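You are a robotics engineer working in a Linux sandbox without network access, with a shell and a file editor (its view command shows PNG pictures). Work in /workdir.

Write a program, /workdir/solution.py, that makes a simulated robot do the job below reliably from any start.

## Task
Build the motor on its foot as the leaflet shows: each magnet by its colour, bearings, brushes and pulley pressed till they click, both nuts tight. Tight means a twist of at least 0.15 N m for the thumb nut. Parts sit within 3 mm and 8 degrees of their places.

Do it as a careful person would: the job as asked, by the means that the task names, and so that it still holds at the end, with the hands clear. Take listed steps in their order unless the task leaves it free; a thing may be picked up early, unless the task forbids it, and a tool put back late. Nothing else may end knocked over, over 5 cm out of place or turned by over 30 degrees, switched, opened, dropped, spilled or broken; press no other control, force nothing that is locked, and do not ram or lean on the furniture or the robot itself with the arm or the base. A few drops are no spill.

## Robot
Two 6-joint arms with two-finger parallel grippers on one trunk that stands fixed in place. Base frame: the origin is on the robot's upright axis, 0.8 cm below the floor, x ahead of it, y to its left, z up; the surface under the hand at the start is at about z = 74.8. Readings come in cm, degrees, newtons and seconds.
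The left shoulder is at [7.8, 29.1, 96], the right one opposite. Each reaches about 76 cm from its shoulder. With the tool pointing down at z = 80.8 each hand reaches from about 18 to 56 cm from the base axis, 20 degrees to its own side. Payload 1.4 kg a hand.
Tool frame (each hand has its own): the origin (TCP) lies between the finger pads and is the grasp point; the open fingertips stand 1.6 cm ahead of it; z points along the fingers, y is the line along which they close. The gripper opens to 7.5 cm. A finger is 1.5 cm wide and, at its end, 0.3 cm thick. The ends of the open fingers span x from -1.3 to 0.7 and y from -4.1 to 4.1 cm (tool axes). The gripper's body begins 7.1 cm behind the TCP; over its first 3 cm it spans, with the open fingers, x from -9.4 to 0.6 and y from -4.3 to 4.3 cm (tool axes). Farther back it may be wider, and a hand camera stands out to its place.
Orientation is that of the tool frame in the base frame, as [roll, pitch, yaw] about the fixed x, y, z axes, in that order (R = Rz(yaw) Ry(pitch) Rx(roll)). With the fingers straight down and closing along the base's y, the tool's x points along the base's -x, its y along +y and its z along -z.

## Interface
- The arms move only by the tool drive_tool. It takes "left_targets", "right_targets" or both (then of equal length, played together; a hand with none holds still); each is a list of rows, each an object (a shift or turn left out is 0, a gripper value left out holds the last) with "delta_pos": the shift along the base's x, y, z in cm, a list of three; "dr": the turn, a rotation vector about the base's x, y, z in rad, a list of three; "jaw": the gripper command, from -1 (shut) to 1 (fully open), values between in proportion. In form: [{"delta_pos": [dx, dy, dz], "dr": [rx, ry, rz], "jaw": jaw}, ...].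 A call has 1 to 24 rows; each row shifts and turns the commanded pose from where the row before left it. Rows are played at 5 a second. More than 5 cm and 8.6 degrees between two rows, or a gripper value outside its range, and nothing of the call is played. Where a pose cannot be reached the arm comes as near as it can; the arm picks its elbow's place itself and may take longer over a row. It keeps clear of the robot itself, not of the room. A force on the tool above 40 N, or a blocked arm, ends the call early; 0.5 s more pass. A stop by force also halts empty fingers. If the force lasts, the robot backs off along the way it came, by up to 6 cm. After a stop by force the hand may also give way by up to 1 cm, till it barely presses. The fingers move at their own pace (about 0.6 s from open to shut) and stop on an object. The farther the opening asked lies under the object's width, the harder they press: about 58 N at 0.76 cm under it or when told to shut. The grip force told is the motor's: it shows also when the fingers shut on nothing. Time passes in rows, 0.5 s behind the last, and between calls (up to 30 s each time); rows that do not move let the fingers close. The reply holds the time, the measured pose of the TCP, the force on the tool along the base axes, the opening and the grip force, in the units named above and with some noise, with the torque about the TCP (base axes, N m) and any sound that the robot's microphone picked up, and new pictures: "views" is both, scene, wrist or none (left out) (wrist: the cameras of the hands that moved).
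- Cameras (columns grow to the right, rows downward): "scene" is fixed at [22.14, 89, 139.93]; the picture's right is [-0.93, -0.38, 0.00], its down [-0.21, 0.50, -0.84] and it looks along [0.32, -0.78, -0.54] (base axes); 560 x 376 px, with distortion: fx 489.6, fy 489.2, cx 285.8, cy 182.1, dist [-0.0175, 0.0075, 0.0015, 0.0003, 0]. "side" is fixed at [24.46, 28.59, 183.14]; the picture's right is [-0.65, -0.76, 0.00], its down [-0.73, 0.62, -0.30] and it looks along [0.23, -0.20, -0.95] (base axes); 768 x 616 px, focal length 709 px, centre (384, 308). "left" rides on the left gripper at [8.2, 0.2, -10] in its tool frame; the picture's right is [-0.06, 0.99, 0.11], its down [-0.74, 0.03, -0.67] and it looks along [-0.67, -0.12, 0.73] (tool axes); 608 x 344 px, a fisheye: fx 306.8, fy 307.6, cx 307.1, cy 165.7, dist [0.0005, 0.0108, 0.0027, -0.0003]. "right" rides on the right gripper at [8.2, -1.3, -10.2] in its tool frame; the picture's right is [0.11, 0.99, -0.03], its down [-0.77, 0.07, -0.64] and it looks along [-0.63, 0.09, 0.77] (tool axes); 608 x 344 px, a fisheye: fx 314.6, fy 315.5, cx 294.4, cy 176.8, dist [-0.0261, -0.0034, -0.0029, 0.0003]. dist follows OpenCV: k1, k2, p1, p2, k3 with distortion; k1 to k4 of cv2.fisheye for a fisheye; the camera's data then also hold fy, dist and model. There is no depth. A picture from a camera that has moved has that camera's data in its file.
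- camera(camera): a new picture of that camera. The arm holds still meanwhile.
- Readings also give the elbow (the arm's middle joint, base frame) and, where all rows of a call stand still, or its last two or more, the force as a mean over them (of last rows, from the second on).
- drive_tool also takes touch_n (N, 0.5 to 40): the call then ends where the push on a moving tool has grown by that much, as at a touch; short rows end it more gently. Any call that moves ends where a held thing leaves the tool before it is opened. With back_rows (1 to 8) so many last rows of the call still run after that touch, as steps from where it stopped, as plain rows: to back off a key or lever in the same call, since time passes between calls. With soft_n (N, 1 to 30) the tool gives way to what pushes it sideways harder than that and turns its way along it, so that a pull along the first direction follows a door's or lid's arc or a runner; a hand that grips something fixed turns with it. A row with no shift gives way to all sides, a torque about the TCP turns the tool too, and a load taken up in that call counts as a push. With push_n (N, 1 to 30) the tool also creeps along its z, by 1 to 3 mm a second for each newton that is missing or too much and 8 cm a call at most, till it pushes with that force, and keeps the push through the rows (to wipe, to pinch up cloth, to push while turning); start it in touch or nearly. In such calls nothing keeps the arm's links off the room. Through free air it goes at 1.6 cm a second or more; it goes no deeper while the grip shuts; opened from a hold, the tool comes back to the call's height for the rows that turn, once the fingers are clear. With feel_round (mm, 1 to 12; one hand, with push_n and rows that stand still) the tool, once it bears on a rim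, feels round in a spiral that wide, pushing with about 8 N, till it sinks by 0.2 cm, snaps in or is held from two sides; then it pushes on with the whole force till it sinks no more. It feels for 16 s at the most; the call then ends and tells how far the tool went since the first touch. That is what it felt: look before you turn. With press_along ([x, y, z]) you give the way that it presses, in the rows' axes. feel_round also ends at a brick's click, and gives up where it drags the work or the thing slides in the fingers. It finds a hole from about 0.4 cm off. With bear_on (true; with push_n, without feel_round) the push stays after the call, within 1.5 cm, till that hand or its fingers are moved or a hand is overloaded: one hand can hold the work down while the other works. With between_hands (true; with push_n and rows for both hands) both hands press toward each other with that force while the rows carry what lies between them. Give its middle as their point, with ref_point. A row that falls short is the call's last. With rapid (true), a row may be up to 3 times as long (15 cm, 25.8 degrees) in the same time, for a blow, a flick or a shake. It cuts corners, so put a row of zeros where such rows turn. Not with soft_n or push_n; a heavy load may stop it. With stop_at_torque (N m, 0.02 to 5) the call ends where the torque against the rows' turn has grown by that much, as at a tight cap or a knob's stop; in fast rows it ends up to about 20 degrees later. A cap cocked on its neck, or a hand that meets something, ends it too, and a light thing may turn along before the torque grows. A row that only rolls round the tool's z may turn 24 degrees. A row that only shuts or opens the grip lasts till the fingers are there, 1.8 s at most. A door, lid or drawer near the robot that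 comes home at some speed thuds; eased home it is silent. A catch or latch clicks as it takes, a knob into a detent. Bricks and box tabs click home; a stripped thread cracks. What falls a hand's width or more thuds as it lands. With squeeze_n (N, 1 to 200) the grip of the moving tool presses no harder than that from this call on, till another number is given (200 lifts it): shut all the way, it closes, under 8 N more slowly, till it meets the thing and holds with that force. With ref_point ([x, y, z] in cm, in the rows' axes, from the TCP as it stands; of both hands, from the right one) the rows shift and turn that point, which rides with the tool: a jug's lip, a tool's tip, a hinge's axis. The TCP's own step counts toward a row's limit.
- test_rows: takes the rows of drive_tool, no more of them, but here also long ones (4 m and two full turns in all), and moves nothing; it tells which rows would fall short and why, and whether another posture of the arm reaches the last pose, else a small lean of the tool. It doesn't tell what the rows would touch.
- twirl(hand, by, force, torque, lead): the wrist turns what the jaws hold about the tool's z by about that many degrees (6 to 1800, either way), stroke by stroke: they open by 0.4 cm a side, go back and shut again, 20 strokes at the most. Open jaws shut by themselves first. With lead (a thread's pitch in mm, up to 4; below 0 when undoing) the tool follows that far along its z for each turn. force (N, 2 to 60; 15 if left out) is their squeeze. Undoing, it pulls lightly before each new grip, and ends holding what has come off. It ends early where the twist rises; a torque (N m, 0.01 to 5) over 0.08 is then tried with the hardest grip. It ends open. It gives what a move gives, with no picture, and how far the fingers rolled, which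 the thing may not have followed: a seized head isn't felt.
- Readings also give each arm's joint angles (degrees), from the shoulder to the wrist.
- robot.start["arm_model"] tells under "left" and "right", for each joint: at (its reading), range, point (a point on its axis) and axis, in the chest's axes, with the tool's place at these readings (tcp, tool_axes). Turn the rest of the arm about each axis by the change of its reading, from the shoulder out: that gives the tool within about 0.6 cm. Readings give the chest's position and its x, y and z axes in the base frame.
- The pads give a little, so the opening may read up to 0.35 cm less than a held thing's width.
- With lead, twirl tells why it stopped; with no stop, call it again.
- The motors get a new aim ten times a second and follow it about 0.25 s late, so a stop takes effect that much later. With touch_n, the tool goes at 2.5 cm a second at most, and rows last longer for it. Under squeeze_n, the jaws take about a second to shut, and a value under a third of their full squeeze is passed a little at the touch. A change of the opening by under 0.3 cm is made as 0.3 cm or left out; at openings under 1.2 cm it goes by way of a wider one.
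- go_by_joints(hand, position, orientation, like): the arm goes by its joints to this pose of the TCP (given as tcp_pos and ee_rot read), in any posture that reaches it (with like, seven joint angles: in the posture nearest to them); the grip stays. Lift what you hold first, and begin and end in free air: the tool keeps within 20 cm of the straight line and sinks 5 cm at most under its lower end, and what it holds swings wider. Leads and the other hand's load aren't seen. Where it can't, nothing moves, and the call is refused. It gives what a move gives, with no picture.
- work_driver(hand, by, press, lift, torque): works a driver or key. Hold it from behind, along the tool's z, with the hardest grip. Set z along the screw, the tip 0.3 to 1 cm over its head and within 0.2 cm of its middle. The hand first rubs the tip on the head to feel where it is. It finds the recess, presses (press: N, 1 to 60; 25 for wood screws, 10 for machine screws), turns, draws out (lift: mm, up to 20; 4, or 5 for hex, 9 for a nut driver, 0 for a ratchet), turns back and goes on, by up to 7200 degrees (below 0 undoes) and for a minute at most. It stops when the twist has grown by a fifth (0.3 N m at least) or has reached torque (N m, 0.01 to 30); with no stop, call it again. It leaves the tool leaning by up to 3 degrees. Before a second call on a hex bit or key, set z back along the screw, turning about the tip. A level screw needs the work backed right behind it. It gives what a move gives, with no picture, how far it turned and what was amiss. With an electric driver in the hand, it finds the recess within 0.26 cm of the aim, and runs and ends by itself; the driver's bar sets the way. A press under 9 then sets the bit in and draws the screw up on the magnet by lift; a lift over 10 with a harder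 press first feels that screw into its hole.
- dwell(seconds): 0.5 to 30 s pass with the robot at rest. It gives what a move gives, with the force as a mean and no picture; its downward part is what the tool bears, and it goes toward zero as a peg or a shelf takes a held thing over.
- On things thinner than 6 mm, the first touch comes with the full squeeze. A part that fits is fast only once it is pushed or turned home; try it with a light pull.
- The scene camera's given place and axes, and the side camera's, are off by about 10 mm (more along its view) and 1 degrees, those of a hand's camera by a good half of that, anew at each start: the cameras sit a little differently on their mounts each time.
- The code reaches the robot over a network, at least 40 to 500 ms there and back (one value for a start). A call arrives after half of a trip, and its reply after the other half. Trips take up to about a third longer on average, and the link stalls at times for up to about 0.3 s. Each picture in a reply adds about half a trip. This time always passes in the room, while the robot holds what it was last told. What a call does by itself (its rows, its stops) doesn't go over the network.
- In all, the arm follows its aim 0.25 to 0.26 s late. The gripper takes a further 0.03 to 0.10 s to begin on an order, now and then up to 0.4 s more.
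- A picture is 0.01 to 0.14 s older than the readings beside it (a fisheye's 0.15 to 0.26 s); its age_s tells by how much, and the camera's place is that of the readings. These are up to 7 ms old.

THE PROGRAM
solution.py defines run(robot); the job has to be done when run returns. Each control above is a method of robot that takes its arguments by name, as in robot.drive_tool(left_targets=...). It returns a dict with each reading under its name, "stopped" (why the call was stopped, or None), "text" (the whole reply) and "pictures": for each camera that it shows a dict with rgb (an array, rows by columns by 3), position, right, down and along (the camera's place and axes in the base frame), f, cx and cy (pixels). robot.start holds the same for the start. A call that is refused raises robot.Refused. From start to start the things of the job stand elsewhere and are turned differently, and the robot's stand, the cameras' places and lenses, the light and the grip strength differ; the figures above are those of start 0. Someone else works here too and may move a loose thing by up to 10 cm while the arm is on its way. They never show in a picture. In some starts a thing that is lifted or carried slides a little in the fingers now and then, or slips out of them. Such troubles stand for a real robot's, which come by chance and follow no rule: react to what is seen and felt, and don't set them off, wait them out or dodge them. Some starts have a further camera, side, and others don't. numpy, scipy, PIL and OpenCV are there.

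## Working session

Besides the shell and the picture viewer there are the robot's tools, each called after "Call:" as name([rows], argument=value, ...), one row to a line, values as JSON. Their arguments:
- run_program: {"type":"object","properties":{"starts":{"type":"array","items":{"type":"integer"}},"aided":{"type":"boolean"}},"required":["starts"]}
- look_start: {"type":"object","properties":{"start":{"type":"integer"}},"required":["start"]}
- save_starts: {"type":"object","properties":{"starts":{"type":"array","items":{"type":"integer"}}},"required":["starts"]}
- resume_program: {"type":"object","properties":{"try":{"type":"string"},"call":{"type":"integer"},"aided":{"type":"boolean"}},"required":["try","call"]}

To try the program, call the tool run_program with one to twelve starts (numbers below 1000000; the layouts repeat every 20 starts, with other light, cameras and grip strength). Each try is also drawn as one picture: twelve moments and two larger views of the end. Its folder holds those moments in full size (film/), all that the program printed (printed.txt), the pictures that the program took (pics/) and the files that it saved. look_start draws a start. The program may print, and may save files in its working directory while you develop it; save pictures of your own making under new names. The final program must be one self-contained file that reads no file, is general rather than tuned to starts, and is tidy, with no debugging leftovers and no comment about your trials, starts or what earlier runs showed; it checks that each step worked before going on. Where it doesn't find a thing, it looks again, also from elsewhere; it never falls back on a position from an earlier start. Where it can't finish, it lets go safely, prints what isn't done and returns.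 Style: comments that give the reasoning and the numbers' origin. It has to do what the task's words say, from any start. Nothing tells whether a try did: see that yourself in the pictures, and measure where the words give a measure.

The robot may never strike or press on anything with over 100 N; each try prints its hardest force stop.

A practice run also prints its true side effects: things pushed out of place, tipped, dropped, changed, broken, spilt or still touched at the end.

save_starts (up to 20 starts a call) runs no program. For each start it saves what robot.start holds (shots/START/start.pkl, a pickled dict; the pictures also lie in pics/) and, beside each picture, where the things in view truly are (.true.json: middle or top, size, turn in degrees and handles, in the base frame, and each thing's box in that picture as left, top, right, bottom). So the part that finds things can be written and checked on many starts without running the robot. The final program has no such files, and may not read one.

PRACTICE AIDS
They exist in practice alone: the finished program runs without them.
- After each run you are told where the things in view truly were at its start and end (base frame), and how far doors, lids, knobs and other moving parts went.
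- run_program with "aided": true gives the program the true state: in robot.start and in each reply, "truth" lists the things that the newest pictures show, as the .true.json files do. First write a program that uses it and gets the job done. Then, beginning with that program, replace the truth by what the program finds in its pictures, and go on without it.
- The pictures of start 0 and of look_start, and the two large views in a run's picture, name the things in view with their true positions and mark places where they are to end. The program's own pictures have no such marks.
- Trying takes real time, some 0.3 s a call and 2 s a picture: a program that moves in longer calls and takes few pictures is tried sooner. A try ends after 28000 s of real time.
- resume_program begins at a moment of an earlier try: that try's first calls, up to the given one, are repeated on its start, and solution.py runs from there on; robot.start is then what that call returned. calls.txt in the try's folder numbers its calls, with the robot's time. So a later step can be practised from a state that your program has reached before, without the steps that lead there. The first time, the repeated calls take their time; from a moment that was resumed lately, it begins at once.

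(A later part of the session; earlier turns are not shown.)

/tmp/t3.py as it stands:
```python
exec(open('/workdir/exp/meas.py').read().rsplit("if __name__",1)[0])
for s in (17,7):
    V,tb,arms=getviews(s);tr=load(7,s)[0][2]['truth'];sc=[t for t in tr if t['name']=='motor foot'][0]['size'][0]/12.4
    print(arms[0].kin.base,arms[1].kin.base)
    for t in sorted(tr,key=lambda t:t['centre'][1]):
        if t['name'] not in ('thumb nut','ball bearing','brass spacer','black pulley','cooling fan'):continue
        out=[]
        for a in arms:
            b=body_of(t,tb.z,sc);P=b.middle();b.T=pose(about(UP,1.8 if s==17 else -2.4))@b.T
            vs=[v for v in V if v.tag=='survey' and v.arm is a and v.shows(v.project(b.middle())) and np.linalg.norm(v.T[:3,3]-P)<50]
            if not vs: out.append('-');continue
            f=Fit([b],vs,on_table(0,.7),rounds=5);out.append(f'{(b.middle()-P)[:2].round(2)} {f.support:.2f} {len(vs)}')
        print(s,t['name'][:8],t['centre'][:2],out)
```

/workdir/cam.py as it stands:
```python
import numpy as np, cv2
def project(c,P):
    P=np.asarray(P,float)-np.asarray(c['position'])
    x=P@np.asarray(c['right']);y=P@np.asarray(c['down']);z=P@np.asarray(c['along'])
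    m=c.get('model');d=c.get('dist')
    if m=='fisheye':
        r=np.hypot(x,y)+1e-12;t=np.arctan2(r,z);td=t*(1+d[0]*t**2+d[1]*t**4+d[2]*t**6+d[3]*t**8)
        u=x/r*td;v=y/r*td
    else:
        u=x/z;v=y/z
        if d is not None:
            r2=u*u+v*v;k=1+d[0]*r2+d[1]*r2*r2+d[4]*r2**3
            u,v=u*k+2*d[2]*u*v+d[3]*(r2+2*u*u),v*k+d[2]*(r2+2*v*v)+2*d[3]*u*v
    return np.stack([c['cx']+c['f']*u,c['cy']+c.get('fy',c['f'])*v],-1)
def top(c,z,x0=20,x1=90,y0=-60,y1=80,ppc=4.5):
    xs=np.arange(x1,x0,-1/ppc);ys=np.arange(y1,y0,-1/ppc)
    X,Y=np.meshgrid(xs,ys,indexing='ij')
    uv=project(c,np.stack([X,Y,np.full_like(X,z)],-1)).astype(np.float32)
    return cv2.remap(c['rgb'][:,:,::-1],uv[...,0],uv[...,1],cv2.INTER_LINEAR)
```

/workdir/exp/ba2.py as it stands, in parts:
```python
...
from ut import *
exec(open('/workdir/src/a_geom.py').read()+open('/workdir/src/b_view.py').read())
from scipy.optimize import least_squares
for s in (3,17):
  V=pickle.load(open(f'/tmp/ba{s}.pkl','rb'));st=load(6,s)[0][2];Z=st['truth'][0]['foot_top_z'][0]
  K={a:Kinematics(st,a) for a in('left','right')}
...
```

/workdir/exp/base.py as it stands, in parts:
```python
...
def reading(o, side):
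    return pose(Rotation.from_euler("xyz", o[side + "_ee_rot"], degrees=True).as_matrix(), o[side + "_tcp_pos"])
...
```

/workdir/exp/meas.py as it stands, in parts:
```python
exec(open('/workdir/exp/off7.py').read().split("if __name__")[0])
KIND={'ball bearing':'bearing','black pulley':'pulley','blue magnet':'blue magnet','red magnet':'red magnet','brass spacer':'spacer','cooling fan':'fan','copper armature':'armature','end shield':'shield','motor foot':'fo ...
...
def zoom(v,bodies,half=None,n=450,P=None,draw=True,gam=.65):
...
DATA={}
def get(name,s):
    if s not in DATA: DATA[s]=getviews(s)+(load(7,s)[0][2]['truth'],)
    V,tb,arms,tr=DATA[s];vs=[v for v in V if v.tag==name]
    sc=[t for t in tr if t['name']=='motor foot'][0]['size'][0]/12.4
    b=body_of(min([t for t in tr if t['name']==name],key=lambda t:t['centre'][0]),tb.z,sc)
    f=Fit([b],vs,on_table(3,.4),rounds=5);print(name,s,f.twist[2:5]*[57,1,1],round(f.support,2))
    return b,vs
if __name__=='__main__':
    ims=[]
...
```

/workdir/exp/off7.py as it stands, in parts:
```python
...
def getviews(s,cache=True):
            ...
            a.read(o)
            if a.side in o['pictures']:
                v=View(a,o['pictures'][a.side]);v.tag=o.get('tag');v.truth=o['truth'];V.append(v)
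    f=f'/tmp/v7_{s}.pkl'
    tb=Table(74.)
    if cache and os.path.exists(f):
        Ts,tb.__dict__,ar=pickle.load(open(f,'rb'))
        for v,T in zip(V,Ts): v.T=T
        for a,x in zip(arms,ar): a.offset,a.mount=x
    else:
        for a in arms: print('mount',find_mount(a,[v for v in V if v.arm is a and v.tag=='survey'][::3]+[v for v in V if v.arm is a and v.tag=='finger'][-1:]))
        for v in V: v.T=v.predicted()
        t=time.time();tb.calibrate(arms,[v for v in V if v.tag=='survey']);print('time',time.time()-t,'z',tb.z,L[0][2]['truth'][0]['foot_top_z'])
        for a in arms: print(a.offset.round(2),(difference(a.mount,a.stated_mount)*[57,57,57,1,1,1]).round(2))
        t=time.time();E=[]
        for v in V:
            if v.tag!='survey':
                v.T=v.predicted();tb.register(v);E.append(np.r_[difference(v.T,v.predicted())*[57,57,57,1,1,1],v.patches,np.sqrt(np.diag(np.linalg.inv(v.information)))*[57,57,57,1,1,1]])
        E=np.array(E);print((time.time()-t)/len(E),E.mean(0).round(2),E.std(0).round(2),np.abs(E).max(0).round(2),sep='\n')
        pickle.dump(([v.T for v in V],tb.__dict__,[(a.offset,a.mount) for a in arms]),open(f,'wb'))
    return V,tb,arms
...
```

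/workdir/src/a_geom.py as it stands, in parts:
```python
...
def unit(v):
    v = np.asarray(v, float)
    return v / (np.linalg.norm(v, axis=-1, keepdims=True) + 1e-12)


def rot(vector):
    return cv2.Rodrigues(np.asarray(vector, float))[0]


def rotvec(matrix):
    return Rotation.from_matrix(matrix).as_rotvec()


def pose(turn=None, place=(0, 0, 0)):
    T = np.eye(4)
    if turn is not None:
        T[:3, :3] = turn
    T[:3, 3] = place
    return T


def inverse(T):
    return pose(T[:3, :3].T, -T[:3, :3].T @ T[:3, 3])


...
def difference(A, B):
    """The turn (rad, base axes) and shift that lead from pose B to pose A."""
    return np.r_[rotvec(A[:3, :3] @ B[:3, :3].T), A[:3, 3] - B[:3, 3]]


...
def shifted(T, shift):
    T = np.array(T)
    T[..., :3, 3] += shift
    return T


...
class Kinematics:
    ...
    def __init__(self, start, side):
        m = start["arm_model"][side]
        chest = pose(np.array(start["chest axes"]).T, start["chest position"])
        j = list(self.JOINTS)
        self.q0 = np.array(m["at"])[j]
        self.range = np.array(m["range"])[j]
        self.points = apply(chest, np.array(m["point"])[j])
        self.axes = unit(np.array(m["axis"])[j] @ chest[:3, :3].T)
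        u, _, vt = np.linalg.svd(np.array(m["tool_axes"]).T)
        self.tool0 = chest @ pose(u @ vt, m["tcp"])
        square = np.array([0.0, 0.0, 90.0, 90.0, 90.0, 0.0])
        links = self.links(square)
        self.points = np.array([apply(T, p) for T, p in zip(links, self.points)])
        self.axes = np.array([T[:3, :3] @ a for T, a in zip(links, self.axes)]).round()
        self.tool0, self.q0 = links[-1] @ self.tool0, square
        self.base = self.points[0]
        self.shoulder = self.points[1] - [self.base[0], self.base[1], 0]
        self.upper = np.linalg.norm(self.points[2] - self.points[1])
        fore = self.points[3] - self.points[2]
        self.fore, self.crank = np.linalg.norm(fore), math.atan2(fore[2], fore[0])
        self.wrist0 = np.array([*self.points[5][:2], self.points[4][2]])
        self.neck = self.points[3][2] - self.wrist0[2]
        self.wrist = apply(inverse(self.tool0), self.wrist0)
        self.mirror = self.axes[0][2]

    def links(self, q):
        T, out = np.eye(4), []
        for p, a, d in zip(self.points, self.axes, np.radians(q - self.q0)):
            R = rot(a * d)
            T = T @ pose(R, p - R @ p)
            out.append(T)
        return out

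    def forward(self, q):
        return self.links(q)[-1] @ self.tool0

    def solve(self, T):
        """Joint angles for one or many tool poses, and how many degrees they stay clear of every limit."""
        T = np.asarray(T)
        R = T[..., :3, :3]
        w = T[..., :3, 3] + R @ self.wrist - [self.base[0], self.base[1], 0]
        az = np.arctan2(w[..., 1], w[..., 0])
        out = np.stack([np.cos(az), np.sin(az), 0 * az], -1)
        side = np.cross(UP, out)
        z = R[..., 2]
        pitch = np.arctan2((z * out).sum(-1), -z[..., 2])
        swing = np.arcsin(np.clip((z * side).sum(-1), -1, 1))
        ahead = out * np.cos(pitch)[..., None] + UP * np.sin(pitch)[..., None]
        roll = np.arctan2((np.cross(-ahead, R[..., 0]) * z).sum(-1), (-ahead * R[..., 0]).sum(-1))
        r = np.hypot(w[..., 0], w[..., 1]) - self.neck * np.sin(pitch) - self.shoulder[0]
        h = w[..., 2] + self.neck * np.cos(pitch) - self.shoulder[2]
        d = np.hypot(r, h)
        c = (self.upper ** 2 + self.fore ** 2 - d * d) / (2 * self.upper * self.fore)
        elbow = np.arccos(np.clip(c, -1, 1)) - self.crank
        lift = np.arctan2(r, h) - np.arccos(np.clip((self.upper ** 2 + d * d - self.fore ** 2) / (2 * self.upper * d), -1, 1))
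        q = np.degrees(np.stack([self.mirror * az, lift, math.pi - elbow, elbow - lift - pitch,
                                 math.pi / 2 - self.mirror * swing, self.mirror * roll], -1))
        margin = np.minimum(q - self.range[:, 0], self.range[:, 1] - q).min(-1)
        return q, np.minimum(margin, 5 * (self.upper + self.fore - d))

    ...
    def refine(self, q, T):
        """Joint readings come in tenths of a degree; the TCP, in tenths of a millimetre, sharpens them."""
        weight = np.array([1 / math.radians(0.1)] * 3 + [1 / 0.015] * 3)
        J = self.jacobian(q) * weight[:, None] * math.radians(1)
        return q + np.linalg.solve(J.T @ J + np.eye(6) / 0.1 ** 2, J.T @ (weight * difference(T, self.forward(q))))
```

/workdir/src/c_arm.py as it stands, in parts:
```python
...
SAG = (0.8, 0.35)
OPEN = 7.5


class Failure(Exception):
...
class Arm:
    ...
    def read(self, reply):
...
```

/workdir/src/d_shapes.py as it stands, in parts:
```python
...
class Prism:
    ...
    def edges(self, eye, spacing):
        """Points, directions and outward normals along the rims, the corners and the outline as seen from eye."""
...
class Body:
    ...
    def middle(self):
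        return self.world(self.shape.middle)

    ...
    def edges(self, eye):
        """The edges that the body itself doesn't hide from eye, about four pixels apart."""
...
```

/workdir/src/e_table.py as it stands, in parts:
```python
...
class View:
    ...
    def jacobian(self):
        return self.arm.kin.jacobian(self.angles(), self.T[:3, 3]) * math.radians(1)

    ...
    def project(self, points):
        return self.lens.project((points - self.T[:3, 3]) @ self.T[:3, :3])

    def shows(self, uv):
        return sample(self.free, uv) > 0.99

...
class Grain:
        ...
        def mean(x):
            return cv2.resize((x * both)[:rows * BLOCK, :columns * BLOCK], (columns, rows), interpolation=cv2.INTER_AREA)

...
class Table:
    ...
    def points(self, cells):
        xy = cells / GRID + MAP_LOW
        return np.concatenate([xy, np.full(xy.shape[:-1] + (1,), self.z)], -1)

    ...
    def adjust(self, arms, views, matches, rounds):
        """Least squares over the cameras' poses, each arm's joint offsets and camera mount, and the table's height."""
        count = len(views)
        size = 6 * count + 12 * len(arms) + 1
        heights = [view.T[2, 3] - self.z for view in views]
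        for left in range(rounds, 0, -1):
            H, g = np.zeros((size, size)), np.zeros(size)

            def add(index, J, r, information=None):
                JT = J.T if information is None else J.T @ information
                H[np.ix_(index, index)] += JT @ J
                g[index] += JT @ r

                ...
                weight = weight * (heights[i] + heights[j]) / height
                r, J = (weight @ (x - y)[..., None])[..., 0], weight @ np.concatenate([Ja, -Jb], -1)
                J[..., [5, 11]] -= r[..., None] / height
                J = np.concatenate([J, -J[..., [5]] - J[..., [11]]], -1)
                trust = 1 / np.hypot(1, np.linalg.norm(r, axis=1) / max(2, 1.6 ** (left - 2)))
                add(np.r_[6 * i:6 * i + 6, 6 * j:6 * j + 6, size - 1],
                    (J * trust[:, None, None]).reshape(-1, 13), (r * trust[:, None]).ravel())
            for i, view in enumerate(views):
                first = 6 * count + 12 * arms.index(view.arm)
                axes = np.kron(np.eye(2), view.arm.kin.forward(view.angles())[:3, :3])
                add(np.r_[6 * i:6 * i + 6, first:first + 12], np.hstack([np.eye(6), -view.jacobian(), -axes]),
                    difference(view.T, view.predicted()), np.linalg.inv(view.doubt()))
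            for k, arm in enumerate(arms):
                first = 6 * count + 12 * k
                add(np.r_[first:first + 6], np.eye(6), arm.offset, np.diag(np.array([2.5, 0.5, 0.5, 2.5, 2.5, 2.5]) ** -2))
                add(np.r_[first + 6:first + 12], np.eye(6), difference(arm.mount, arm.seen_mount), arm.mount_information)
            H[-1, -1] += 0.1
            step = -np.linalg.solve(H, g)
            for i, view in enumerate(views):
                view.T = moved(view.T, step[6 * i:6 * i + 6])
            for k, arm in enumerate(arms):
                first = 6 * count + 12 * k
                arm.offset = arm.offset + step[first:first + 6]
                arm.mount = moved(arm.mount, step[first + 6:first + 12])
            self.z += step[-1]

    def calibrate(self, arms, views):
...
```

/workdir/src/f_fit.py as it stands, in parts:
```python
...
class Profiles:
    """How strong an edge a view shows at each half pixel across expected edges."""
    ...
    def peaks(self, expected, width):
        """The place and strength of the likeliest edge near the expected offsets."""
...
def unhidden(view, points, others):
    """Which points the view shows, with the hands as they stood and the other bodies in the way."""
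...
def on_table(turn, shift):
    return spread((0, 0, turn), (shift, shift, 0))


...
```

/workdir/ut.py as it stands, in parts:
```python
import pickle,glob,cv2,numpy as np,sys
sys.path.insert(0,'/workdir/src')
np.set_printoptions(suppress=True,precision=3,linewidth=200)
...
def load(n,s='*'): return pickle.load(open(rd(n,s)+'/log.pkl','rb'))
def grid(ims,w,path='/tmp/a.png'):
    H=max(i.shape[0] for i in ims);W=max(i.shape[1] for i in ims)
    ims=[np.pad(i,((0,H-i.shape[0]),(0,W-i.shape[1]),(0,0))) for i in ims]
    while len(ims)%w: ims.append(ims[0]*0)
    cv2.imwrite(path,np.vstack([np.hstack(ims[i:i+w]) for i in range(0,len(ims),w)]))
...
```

```bash
cd /workdir && export OMP_NUM_THREADS=1 && cat > exp/ba3.py <<'E'
import sys;sys.path.insert(0,'/workdir')
from ut import *
exec(open('/workdir/src/a_geom.py').read()+open('/workdir/src/b_view.py').read())
from scipy.optimize import least_squares
for s in (3,17):
  V=pickle.load(open(f'/tmp/ba{s}.pkl','rb'));st=load(6,s)[0][2];Z=st['truth'][0]['foot_top_z'][0]
  K={a:Kinematics(st,a) for a in('left','right')}
  for i,v in enumerate(V): v['M']=inverse(K[v['a']].forward(v['q']))@v['C0'];v['dir']=np.sign(v['q']-V[i-1]['q'])
  U=V[1:36]+V[37:57]
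  tw=lambda x:pose(rot(np.radians(x[:3])),x[3:6])
  names='off mount sag dir base L1 L2 L3 L4 L5 gain'.split()
  def res(x):
    out=[];G=tw(np.r_[0,0,x[0],x[1:4]])
    for v in U:
        p=x[5:].reshape(2,-1,6)[int(v['a']=='right')];k=K[v['a']]
        q=v['q']+p[0]+p[2]*v['tau']+p[3]*v['dir']+p[10]*(v['q']-[20,45,80,60,90,0])/50
        T=np.eye(4)
        for j in range(6):
            B=pose(None,k.points[j]);T=T@B@tw(p[4+j])@pose(rot(k.axes[j]*np.radians(q[j]-k.q0[j])))@inverse(B)
        C=G@T@k.tool0@tw(p[1])@v['M'];c=(v['C'][:3,3]-[45,0,Z])*(1+x[4]/100)+[45,0,Z]
        out.append(np.r_[np.degrees(rotvec(v['C'][:3,:3]@C[:3,:3].T))*.3,c-C[:3,3]])
    return np.ravel(out)
  n=5+12*len(names);x=np.zeros(n)
  def mask(us,tr=False):
    m=np.zeros((2,len(names),6))
    for u in us:
        m[:,names.index(u)]=1
        if u in names[4:10] and tr: m[:,names.index(u),:3]=0
    return np.r_[np.ones(5),m.ravel()]
  for it in range(3):
    r=res(x);J=np.array([(res(x+e*1e-4)-r)*1e4 for e in np.eye(n)]).T;r0=r-J@x
    def sol(m):
        A=J*m;y=-np.linalg.solve(A.T@A+np.eye(n)*.02**2,A.T@r0);e=(r0+J@y).reshape(-1,6);return y,e
    x=sol(mask(names[:5]))[0]
  for ex in ([],['base'],['L1'],['L2'],['L3'],['L4'],['L5'],['gain'],names[4:]):
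    y,e=sol(mask(names[:4]+ex,True));p=y[5:].reshape(2,-1,6)
    print(s,ex[:2],(e[:,:3].std(0)/.3).round(2),e[:,3:].std(0).round(3),'glob',y[:5].round(2),p[:,names.index(ex[0]),3:].round(2).tolist() if ex else '')
    if ex in([],['base']): print('     ',p[:,0].round(2).tolist(),p[:,1].round(2).tolist())
E
python exp/ba3.py
```

```text
3 [] [0.23 0.11 0.1 ] [0.047 0.049 0.07 ] glob [ 1.    0.18 -1.44 -0.12 -0.07] 
      [[-0.71, 0.16, 0.31, 1.01, -0.39, -2.28], [0.59, -0.12, -0.98, -0.21, 0.01, 0.7]] [[-0.44, -0.21, 2.28, -0.2, 0.06, -1.01], [0.36, -0.1, 0.66, 0.12, 0.52, 0.64]]
3 ['base'] [0.22 0.11 0.09] [0.034 0.042 0.064] glob [ 5.35  0.13 -1.23 -0.18 -0.31] [[2.33, -0.78, -0.09], [-2.21, -0.44, -0.1]]
      [[3.53, -0.04, 0.37, 1.11, -0.49, -2.32], [-3.95, -0.26, -0.22, -0.2, -0.03, 0.61]] [[-0.45, -0.24, 2.32, -0.23, 0.07, -1.03], [0.38, -0.12, 0.57, 0.13, 0.5, 0.57]]
3 ['L1'] [0.22 0.11 0.09] [0.034 0.042 0.071] glob [ 1.08 -0.01 -1.39  0.07  0.26] [[0.45, 0.01, -0.2], [0.21, 0.0, -0.05]]
3 ['L2'] [0.22 0.12 0.09] [0.038 0.044 0.07 ] glob [ 1.01  0.11 -1.44 -0.3   0.06] [[-0.01, -0.01, 0.18], [0.17, 0.12, 0.2]]
3 ['L3'] [0.22 0.11 0.09] [0.038 0.042 0.072] glob [ 1.08  0.03 -1.4   0.01  0.21] [[0.23, -0.01, 0.17], [0.14, 0.02, 0.01]]
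3 ['L4'] [0.22 0.11 0.09] [0.037 0.044 0.071] glob [ 1.03  0.11 -1.44 -0.21 -0.02] [[0.23, -0.03, -0.02], [0.16, 0.1, 0.18]]
3 ['L5'] [0.21 0.1  0.09] [0.037 0.043 0.062] glob [ 1.05  0.09 -1.39 -0.23  0.02] [[0.29, -0.14, 0.49], [0.19, 0.1, -0.3]]
3 ['gain'] [0.22 0.11 0.11] [0.037 0.04  0.069] glob [ 0.9   0.12 -1.42  0.02  0.23] [[0.37, 0.74, -0.0], [0.28, 0.38, 0.0]]
3 ['base', 'L1'] [0.21 0.1  0.09] [0.031 0.038 0.055] glob [ 4.23  0.63 -1.11 -0.3  -2.2 ] [[1.99, -1.32, -0.25], [-1.37, 0.2, -0.05]]
17 [] [0.26 0.14 0.13] [0.052 0.044 0.07 ] glob [-1.19  0.13 -0.26 -0.2  -1.09] 
      [[-1.62, 0.11, 0.47, 2.55, 1.58, 0.19], [2.04, -0.93, -0.42, -1.92, -0.49, -1.2]] [[0.37, -0.2, -0.21, -0.46, 0.19, 1.02], [-0.27, 0.23, -1.21, 0.42, 0.07, -0.21]]
17 ['base'] [0.25 0.12 0.12] [0.042 0.041 0.065] glob [ 2.3   0.11 -0.4  -0.26 -1.34] [[1.93, -0.4, -0.28], [-1.82, -0.0, 0.03]]
      [[1.75, -0.39, 0.68, 2.95, 1.5, 0.15], [-1.63, -0.81, -0.66, -1.98, -0.52, -1.29]] [[0.36, -0.23, -0.16, -0.48, 0.19, 0.96], [-0.23, 0.2, -1.3, 0.4, 0.05, -0.23]]
17 ['L1'] [0.25 0.12 0.12] [0.045 0.038 0.069] glob [-1.22  0.03 -0.25  0.01 -0.99] [[0.32, -0.04, -0.45], [0.14, 0.14, -0.01]]
17 ['L2'] [0.26 0.14 0.12] [0.047 0.04  0.071] glob [-1.29  0.08 -0.27 -0.37 -1.09] [[-0.11, -0.06, 0.07], [-0.05, 0.21, 0.2]]
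17 ['L3'] [0.25 0.12 0.12] [0.048 0.037 0.069] glob [-1.16 -0.01 -0.21 -0.15 -0.88] [[0.16, -0.05, 0.46], [0.17, 0.06, -0.24]]
17 ['L4'] [0.25 0.13 0.12] [0.051 0.039 0.071] glob [-1.24  0.1  -0.24 -0.22 -1.11] [[0.12, -0.09, -0.08], [0.09, 0.14, 0.09]]
17 ['L5'] [0.25 0.13 0.12] [0.048 0.04  0.069] glob [-1.19  0.08 -0.23 -0.28 -1.05] [[0.17, -0.09, -0.52], [0.11, 0.17, 0.13]]
17 ['gain'] [0.25 0.14 0.12] [0.043 0.04  0.067] glob [-1.27  0.06 -0.25 -0.19 -0.81] [[0.5, 0.28, 0.0], [0.18, 0.83, 0.05]]
17 ['base', 'L1'] [0.24 0.12 0.12] [0.041 0.036 0.061] glob [ 2.11  0.74 -0.37 -0.44 -3.69] [[2.08, -1.08, -0.26], [-1.34, 0.71, -0.19]]
```

```bash
cd /workdir && export OMP_NUM_THREADS=1 && python - <<'E'
def sub(f,*pairs):
    s=open(f).read()
    for a,b in zip(pairs[::2],pairs[1::2]):
        assert s.count(a)==1,(f,a,s.count(a)); s=s.replace(a,b)
    open(f,'w').write(s)
open('ed.py','w').write('''def sub(f,*pairs):
    s=open(f).read()
    for a,b in zip(pairs[::2],pairs[1::2]):
        assert s.count(a)==1,(f,a,s.count(a)); s=s.replace(a,b)
    open(f,'w').write(s)
def between(f,a,b,new):
    s=open(f).read();assert s.count(a)==1,(f,a,s.count(a));i=s.index(a);j=s.index(b,i+1) if b else len(s)
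    open(f,'w').write(s[:i]+new+s[j:])
''')
sub('src/a_geom.py','        j = list(self.JOINTS)\n','        j = list(self.JOINTS)\n        self.shift = np.zeros(3)\n',
 'T, out = np.eye(4), []','T, out = pose(None, self.shift), []',
 'R @ self.wrist - [self.base','R @ self.wrist - self.shift - [self.base',
 'difference(T, self.forward(q))','difference(shifted(T, self.shift), self.forward(q))')
s=open('src/e_table.py').read()
s=s.replace('12 * len(arms)','15 * len(arms)').replace('12 * arms.index','15 * arms.index').replace('12 * k','15 * k')
open('src/e_table.py','w').write(s)
sub('src/e_table.py','first:first + 12], np.hstack([np.eye(6), -view.jacobian(), -axes])','first:first + 15], np.hstack([np.eye(6), -view.jacobian(), -axes, -np.eye(6)[:, 3:]])',
 'np.array([2.5, 0.5, 0.5, 2.5, 2.5, 2.5])','np.array([0.4, 0.3, 0.3, 2.5, 2.5, 2.5])',
 '''arm.seen_mount), arm.mount_information)
''','''arm.seen_mount), arm.mount_information)
                add(np.r_[first + 12:first + 15], np.eye(3), arm.kin.shift, np.diag(np.array([1.5, 0.6, 0.3]) ** -2))
                # In a working posture the fingertips lie only some millimetres from their reading.
                J = np.hstack([arm.kin.jacobian(WORKING)[3:] * math.radians(1), np.eye(3)])
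                add(np.r_[first:first + 6, first + 12:first + 15], J, J @ np.r_[arm.offset, arm.kin.shift], np.eye(3) / 0.4 ** 2)
''','''step[first + 6:first + 12])
''','''step[first + 6:first + 12])
                arm.kin.shift = arm.kin.shift + step[first + 12:first + 15]
''')
sub('src/c_arm.py','OPEN = 7.5\n','OPEN = 7.5\nWORKING = np.array([20.0, 35, 100, 45, 90, 0])\n')
sub('exp/off7.py','a.offset,a.mount=x','a.offset,a.mount,a.kin.shift=x','(a.offset,a.mount)','(a.offset,a.mount,a.kin.shift)','print(a.offset.round(2),','print(a.offset.round(2),a.kin.shift.round(2),')
E
python exp/off7.py; sed -i 's/b.T=pose(about(UP,1.8 if s==17 else -2.4))@b.T//' /tmp/t3.py; python /tmp/t3.py
```

```text
mount 0.7992013143116016
mount 0.7516440983326018
time 15.609752178192139 z 73.09740623775961 [73.2, 82.7]
[0.27 0.44 0.23 2.42 1.35 0.35] [ 1.11 -0.4   0.1 ] [ 0.43 -0.36 -0.12 -0.41  0.25  1.24]
[-0.12  0.23 -0.21 -2.25 -0.64 -2.61] [-0.97 -0.22  0.03] [-0.3   0.13 -0.02  0.42  0.13 -0.14]
0.10048609030874152
[ -0.02  -0.06  -0.06   0.04  -0.02   0.06 104.18   0.04   0.04   0.04   0.02   0.02   0.02]
[ 0.41  0.28  0.35  0.08  0.14  0.1  41.33  0.05  0.05  0.08  0.02  0.03  0.02]
[  1.11   0.85   1.13   0.27   0.34   0.27 184.     0.27   0.3    0.35   0.11   0.13   0.11]
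mount 0.7498436065593499
mount 0.7331391273950069
time 17.145804166793823 z 74.57807400872882 [74.8, 84.8]
[ 0.31  0.32 -0.14 -4.25 -0.26  1.79] [-1.58  0.78  0.33] [-0.5   0.07 -0.54  0.03 -0.27 -0.08]
[-0.75  0.05  0.15  1.62 -2.13 -0.98] [ 0.86  0.03 -0.18] [ 0.12 -0.27 -0.53  0.32  0.88 -0.17]
0.10275117901788242
[-0.04 -0.08 -0.04  0.04 -0.03 -0.03 90.77  0.05  0.05  0.05  0.02  0.03  0.02]
[ 0.26  0.16  0.36  0.1   0.14  0.1  42.13  0.07  0.07  0.08  0.02  0.02  0.02]
[  0.61   0.45   2.33   0.42   0.37   0.28 178.     0.37   0.39   0.35   0.11   0.13   0.11]
[ 6.   30.01 91.91] [  6.   -29.99  91.91]
17 brass sp [35.8, -22.9] ['[ 0.18 -0.29] 0.50 1', '[ 0.13 -0.27] 0.65 6']
17 thumb nu [52.1, -19.2] ['[ 0.09 -0.2 ] 0.53 3', '[ 0.06 -0.25] 0.66 3']
17 thumb nu [45.8, -12.6] ['[ 0.13 -0.26] 0.50 3', '[ 0.14 -0.29] 0.61 5']
17 ball bea [42.3, -4.3] ['[ 0.12 -0.29] 0.48 4', '[ 0.1  -0.29] 0.48 5']
17 ball bea [37.2, 14.1] ['[ 0.07 -0.23] 0.46 6', '[ 0.08 -0.23] 0.42 2']
17 black pu [44.7, 27.1] ['[ 0.08 -0.26] 0.52 5', '[ 0.07 -0.23] 0.56 2']
17 cooling  [52.7, 33.9] ['[ 0.06 -0.11] 0.42 2', '-']
[ 5.988 29.992 91.91 ] [  6.012 -30.008  91.91 ]
7 brass sp [62.2, -31.8] ['[0.16 0.08] 0.63 1', '[0.18 0.08] 0.58 2']
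7 ball bea [37.2, -22.1] ['[0.28 0.14] 0.51 1', '[0.25 0.12] 0.41 7']
7 thumb nu [46.8, -10.8] ['[0.26 0.21] 0.42 4', '[0.25 0.17] 0.41 4']
7 ball bea [30.3, -7.2] ['[0.26 0.16] 0.44 1', '[0.26 0.16] 0.45 5']
7 cooling  [42.5, 18.1] ['[0.37 0.2 ] 0.50 6', '[0.37 0.14] 0.46 3']
7 thumb nu [55.3, 18.6] ['[0.41 0.2 ] 0.57 2', '[0.39 0.18] 0.55 3']
7 black pu [42.8, 30.7] ['[0.43 0.29] 0.57 4', '[0.45 0.34] 0.47 1']
```

```bash
cd /workdir && export OMP_NUM_THREADS=1 && cat > /tmp/t4.py <<'E'
exec(open('/workdir/exp/meas.py').read().rsplit("if __name__",1)[0])
ims=[]
for a in 'shield:17 shield:7 fan:17 fan:7 pulley:17 pulley:7 bearing:7 spacer:7 can:17'.split():
    n,s=a.split(':');n=[k for k in KIND if n in k][0];b,vs=get(n,int(s))
    ims+=[zoom(v,[b],n=300,draw=False) for v in vs]
grid(ims,6)
E
python /tmp/t4.py
```

```text
end shield 17 [ 0.464  0.159 -0.158] 0.58
end shield 7 [0.027 0.437 0.256] 0.5
cooling fan 17 [-0.265  0.038 -0.14 ] 0.38
cooling fan 7 [-0.056  0.327  0.165] 0.43
black pulley 17 [-0.994  0.077 -0.262] 0.54
black pulley 7 [-0.05   0.42   0.342] 0.28
ball bearing 7 [1.643 0.271 0.183] 0.33
brass spacer 7 [-1.209  0.183  0.058] 0.42
steel motor can 17 [-0.849  0.098 -0.274] 0.4
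```

View /tmp/a.png

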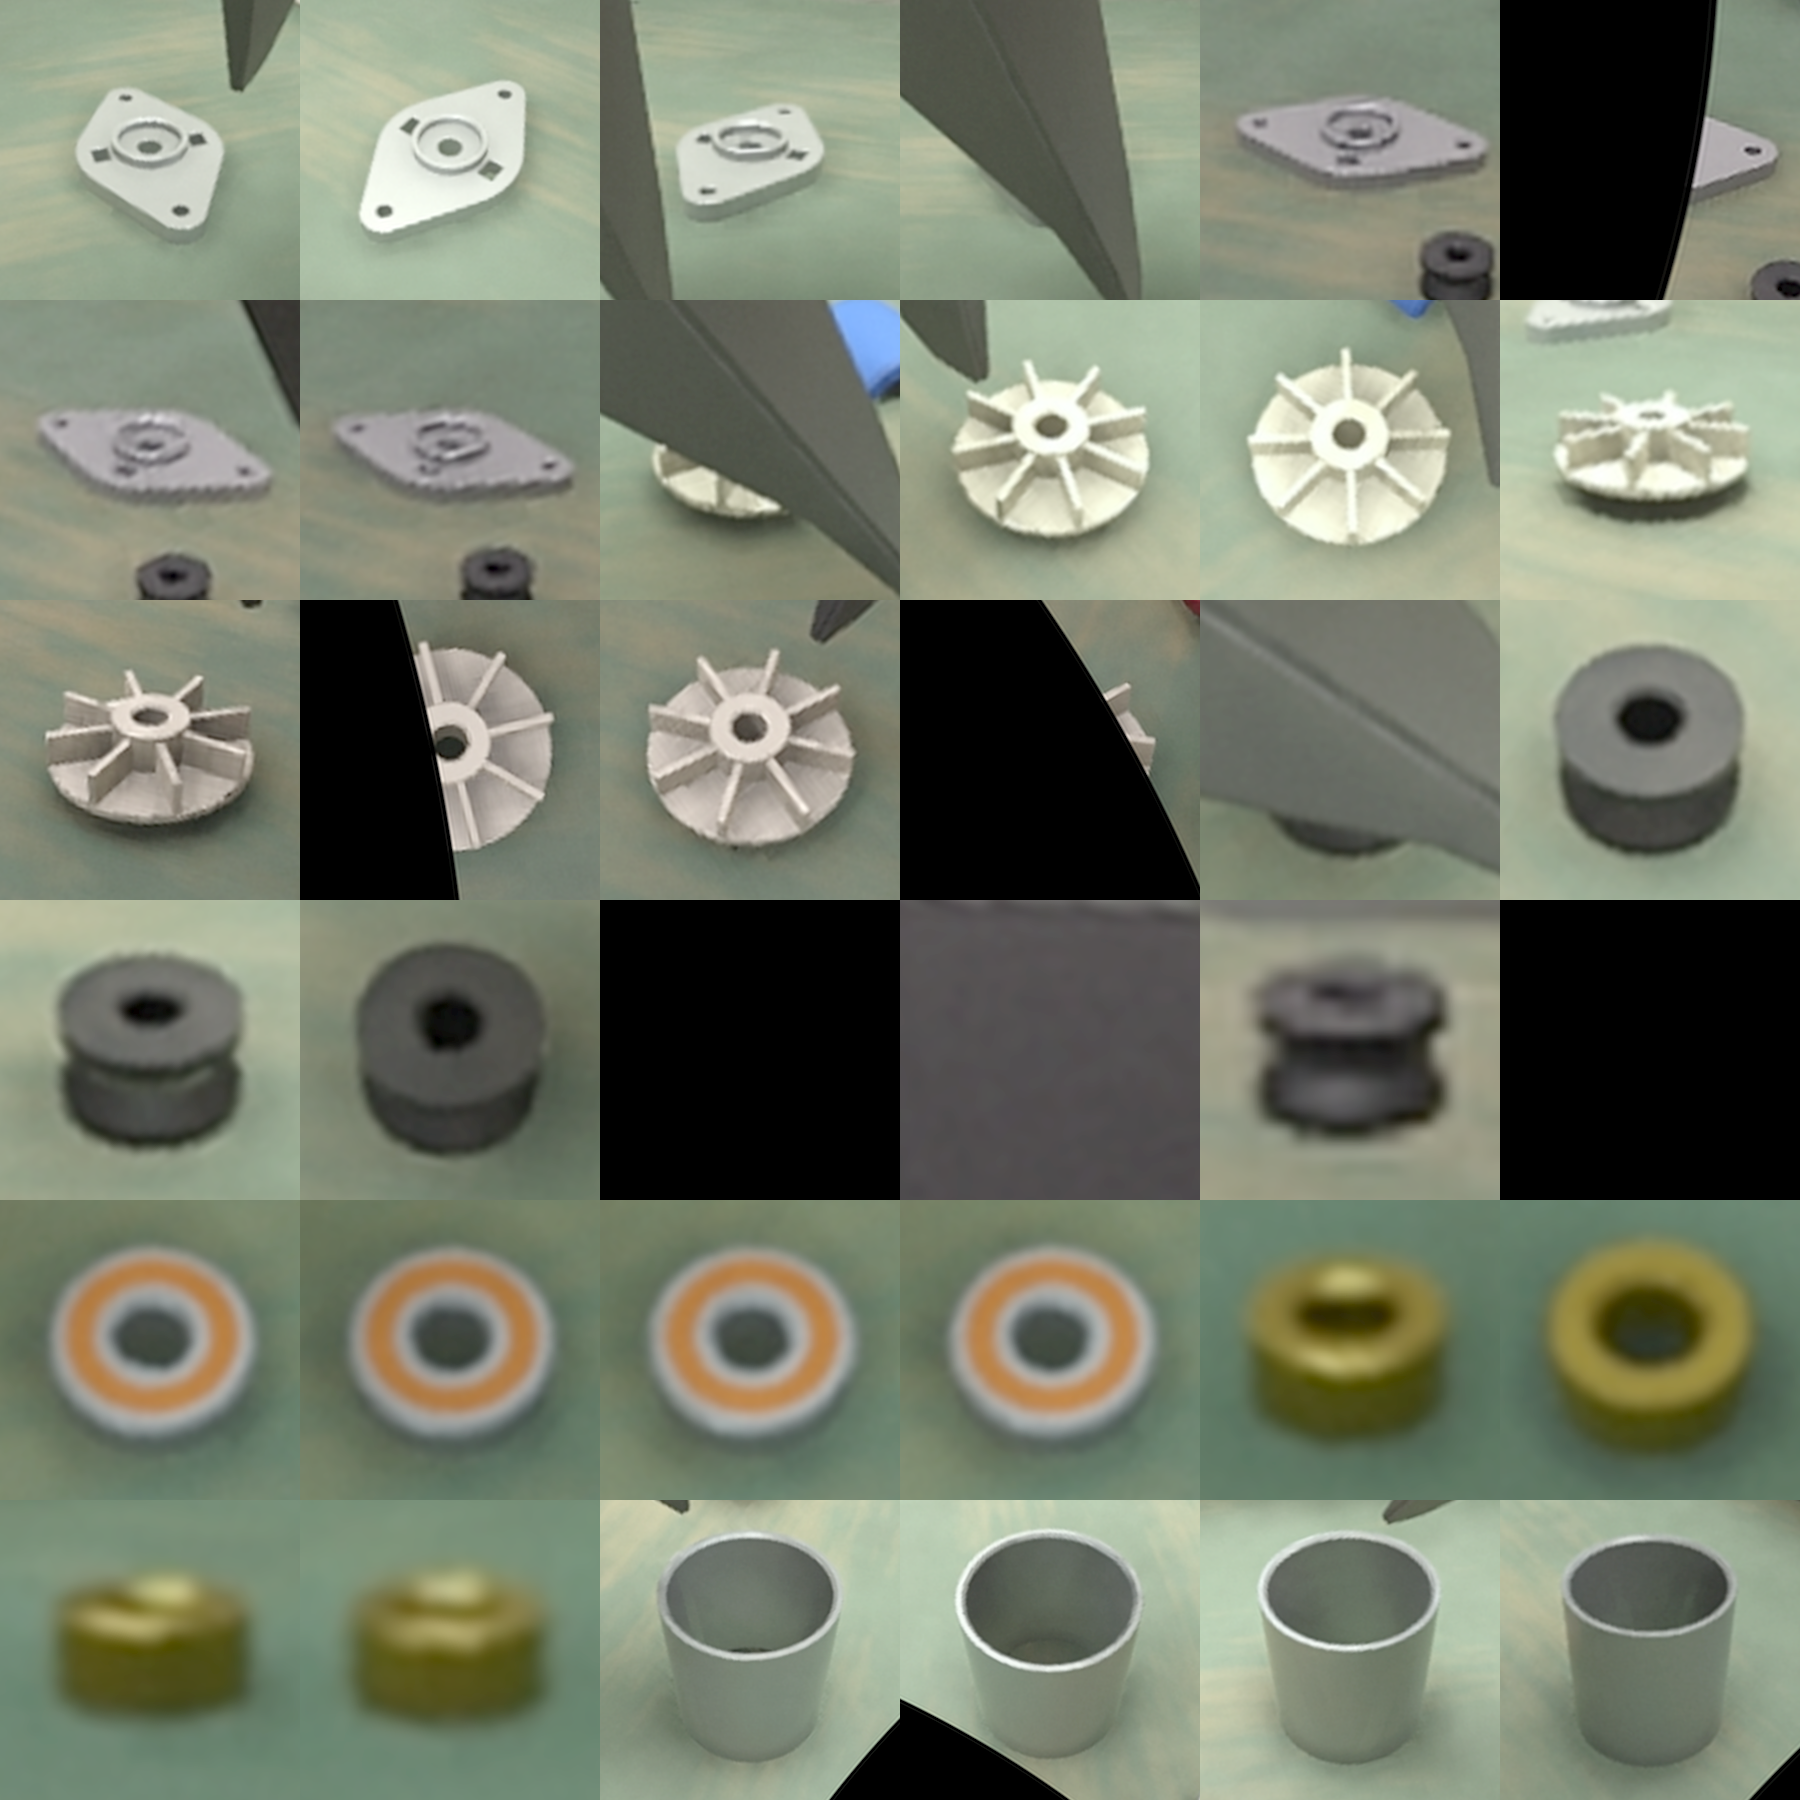

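```bash
cd /workdir && export OMP_NUM_THREADS=1 && cat > exp/dims.py <<'E'
exec(open('/workdir/exp/meas.py').read().rsplit("if __name__",1)[0])
def dims(sets,wide=2.5):
    sh=sets[0][0].shape;cols={};rows=[]
    def col(k,s):
        if k not in cols: cols[k]=(len(cols),s)
        return cols[k][0]
    data=[]
    for si,(b,vs) in enumerate(sets):
        for vi,v in enumerate(vs):
            p,d=b.edges(v.T[:3,3]);R,own=b.debug;m=unhidden(v,p,getattr(b,'others',[]))&(np.abs((unit(p-v.T[:3,3])*d).sum(1))<.97)
            if m.sum()<10: continue
            p,d,R,own=p[m],d[m],R[m],own[m];P=Profiles(v,p,d,7);J=P.jacobian(b.middle());Jl=J[:,3:]@b.T[:3,:3]*b.scale
            A=np.zeros((len(p),900))
            for k in range(6): A[:,col(('v',si,vi,k),.003 if k<3 else .04)]=J[:,k];A[:,col(('b',si,k),[.003,.003,.02,.2,.2,.06][k])]=J[:,k]
            for i in range(len(p)):
                pr=sh.prisms[own[i]]
                def dl(L):
                    a=L;e=np.roll(L,-1,0)-L;t=np.clip(((R[i,:2]-a)*e).sum(1)/(e*e).sum(1),0,1);return np.linalg.norm(a+e*t[:,None]-R[i,:2],axis=1).min()
                l=int(np.argmin([dl(L) for L in pr.loops]));L=pr.loops[l];n=R[i,6:8]
                key='r' if len(L)>4 else 'hx' if abs(n[0])>.7 else 'hy'
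                if len(L)>4 and l==0 and n@unit(R[i,:2])<.3 and np.ptp(L,axis=0).max()>1.5: key='rin' if n@unit(R[i,:2])<-.3 else 'end'
                A[i,col((own[i],l,key),.15)]=Jl[i,:2]@n*(-1 if l or key=='rin' else 1)
                c=L.mean(0)
                if np.abs(c).max()>1 and (len(L)==4 or np.ptp(np.linalg.norm(L-c,axis=1))<.01):
                    k=int(np.abs(c).argmax());A[i,col((own[i],l,'xy'[k]),.15)]=Jl[i,k]
                if R[i,8]: A[i,col(('z',round(R[i,2],1)),.15 if 0.02<R[i,2]<sh.box[1,2]-.02 else .02)]=Jl[i,2]
            data.append((P,A))
    n=len(cols);S=np.array([s for _,s in cols.values()]);x=np.zeros(n)
    for w in (wide,wide,2,1.5,1,1,.8,.8):
        H=np.diag(S**-2);g=x/S**2
        for P,A in data:
            A=A[:,:n];pl,st=P.peaks(A@x,w);r=A@x-pl;W=st/(1+(r/w)**2)**2/.5**2
            H+=A.T@(A*W[:,None]);g+=A.T@(r*W)
        x-=np.linalg.solve(H,g)
    sd=np.sqrt(np.diag(np.linalg.inv(H)))
    print('  z:',', '.join(f'{k[1]}->{k[1]+x[i]:.2f}' for k,(i,s) in sorted((kv for kv in cols.items() if kv[0][0]=='z')) if sd[i]<.05))
    print('  ',', '.join(f'{k[0]}.{k[1]}{k[2]}{x[i]:+.2f}' for k,(i,s) in sorted((kv for kv in cols.items() if not isinstance(kv[0][0],str))) if sd[i]<.05))
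if __name__=='__main__':
    ims=[]
    for a in sys.argv[1:]:
        n,*ss=a.split(':');n=[k for k in KIND if n in k][0];sets=[]
        for s in ss:
            b,vs=get(n,int(s));vs=[v for v in DATA[int(s)][0] if np.linalg.norm(v.T[:3,3]-b.middle())<24+b.shape.radius*1.5 and v.shows(v.project(b.middle()))]
            Fit([b],vs,on_table(2,.3));sets.append((b,vs));vs.sort(key=lambda v:np.linalg.norm(v.T[:3,3]-b.middle()));ims+=[zoom(v,[b],n=360) for v in vs[:2]]
        dims(sets)
    grid(ims,5)
E
python exp/dims.py foot:17:7 arma:17:7 shield:17:7 fan:17:7 pulley:17 bearing:7:17 spacer:7:17 can:17:7 red:17:7 blue:7 block:7 nut:7:17 brush:7
```

```text
motor foot 17 [-0.161  0.157 -0.272] 0.28
motor foot 7 [0.134 0.338 0.127] 0.31
  z: 0.0->0.16, 0.8->0.97, 1.2->1.38, 1.7->1.48, 9.5->9.36
   0.0hx-0.04, 0.0hy-0.04, 1.0hx+0.05, 1.0hy+0.03, 1.0y+0.09, 2.0hx+0.04, 2.0hy+0.11, 2.0y+0.01, 3.0r-0.02, 4.0r-0.10, 4.1r+0.08, 5.0end-0.05, 5.0r+0.04, 6.0end-0.04, 6.0r+0.12, 7.0r-0.02, 7.0x+0.01, 8.0r-0.02, 8.0x+0.00
copper armature 17 [-1.846  0.149 -0.209] 0.32
copper armature 7 [-0.912  0.223  0.128] 0.35
  z: 0.0->0.06, 0.9->1.15, 1.4->1.57, 4.2->4.27, 5.0->5.02, 5.3->5.06, 10.9->10.83
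   0.0r-0.02, 1.0r+0.04, 2.0r+0.02, 3.0r-0.03
end shield 17 [ 0.464  0.159 -0.158] 0.58
end shield 7 [0.027 0.437 0.256] 0.5
  z: 0.0->0.08, 0.8->0.86, 1.3->1.21
   0.0r-0.01, 0.1r-0.03, 0.2r-0.05, 0.2x+0.01, 0.3r-0.06, 0.3x+0.01, 0.4hx-0.04, 0.4hy-0.03, 0.4y+0.02, 0.5hx-0.03, 0.5hy-0.02, 0.5y-0.01, 1.0r-0.11, 1.1r+0.08
cooling fan 17 [-0.265  0.038 -0.14 ] 0.38
cooling fan 7 [-0.056  0.327  0.165] 0.43
  z: 0.0->0.02, 0.8->0.94, 1.0->0.97, 2.0->1.97
   0.0r+0.09, 0.1r-0.04, 1.0r+0.01, 1.1r-0.05, 2.0hx+0.01, 2.0hy-0.02, 2.0x+0.08, 3.0hx+0.00, 3.0hy+0.02, 3.0x+0.02, 4.0hx-0.05, 4.0hy-0.02, 4.0y+0.10, 5.0hx-0.01, 5.0hy+0.03, 5.0y+0.01, 6.0hx-0.10, 6.0hy-0.02, 6.0x-0.16, 7.0hx-0.00, 7.0hy+0.03, 7.0x-0.02, 8.0hx-0.02, 8.0hy-0.01, 8.0y-0.08, 9.0hx-0.00, 9.0hy-0.00, 9.0y-0.04
black pulley 17 [-0.994  0.077 -0.262] 0.54
  z: 0.0->0.01, 0.3->0.02, 1.1->1.39, 1.4->1.39
   0.0r-0.01, 0.1r-0.02, 1.0r-0.23, 1.1r-0.01, 2.0r-0.00, 2.1r+0.01
ball bearing 7 [1.643 0.271 0.183] 0.33
ball bearing 17 [0. 0. 0.] 0.0
  z: 0.0->0.02, 0.8->0.78
   0.0r-0.04, 0.1r-0.02, 1.0r+0.11, 1.1r+0.02
brass spacer 7 [-1.209  0.183  0.058] 0.42
brass spacer 17 [0. 0. 0.] 0.0
  z: 0.0->0.03, 0.8->0.77
   0.0r-0.02, 0.1r-0.03
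steel motor can 17 [-0.849  0.098 -0.274] 0.4
steel motor can 7 [1.088 0.508 0.229] 0.53
  z: 0.0->0.02, 6.2->6.17
   0.0r-0.04, 0.1r+0.01
red magnet 17 [ 0.076  0.13  -0.252] 0.43
red magnet 7 [0.401 0.32  0.21 ] 0.49
  z: 0.0->0.03, 4.4->4.37
   0.0end+0.04, 0.0r+0.02, 0.0rin-0.04
blue magnet 7 [-0.75   0.2    0.104] 0.48
  z: 0.0->0.01, 4.4->4.39
   0.0end-0.08, 0.0r+0.02, 0.0rin+0.14
parts block 7 [-0.329  0.215  0.107] 0.48
  z: 0.0->0.03, 0.6->0.65, 2.4->2.37
   0.0hx-0.02, 0.0hy-0.00, 1.0hx-0.03, 1.0hy-0.01, 1.1r-0.10, 1.1x-0.59, 1.2hx+0.01, 1.2hy+0.01, 1.2x-0.41, 1.3hx+0.20, 1.3hy+0.08, 1.3x-0.21
thumb nut 7 [0. 0. 0.] 0.0
thumb nut 17 [0. 0. 0.] 0.0
  z: 0.0->0.02, 0.4->0.47, 1.3->1.28
   0.0r+0.24, 1.0r+0.01, 1.1r-0.03
yellow carbon brush 7 [0. 0. 0.] 0.0
  z: 0.0->0.01, 1.8->1.68, 3.0->2.99
   0.0hx+0.00, 0.0hy-0.05, 1.0hx-0.03, 1.0hy-0.01
```

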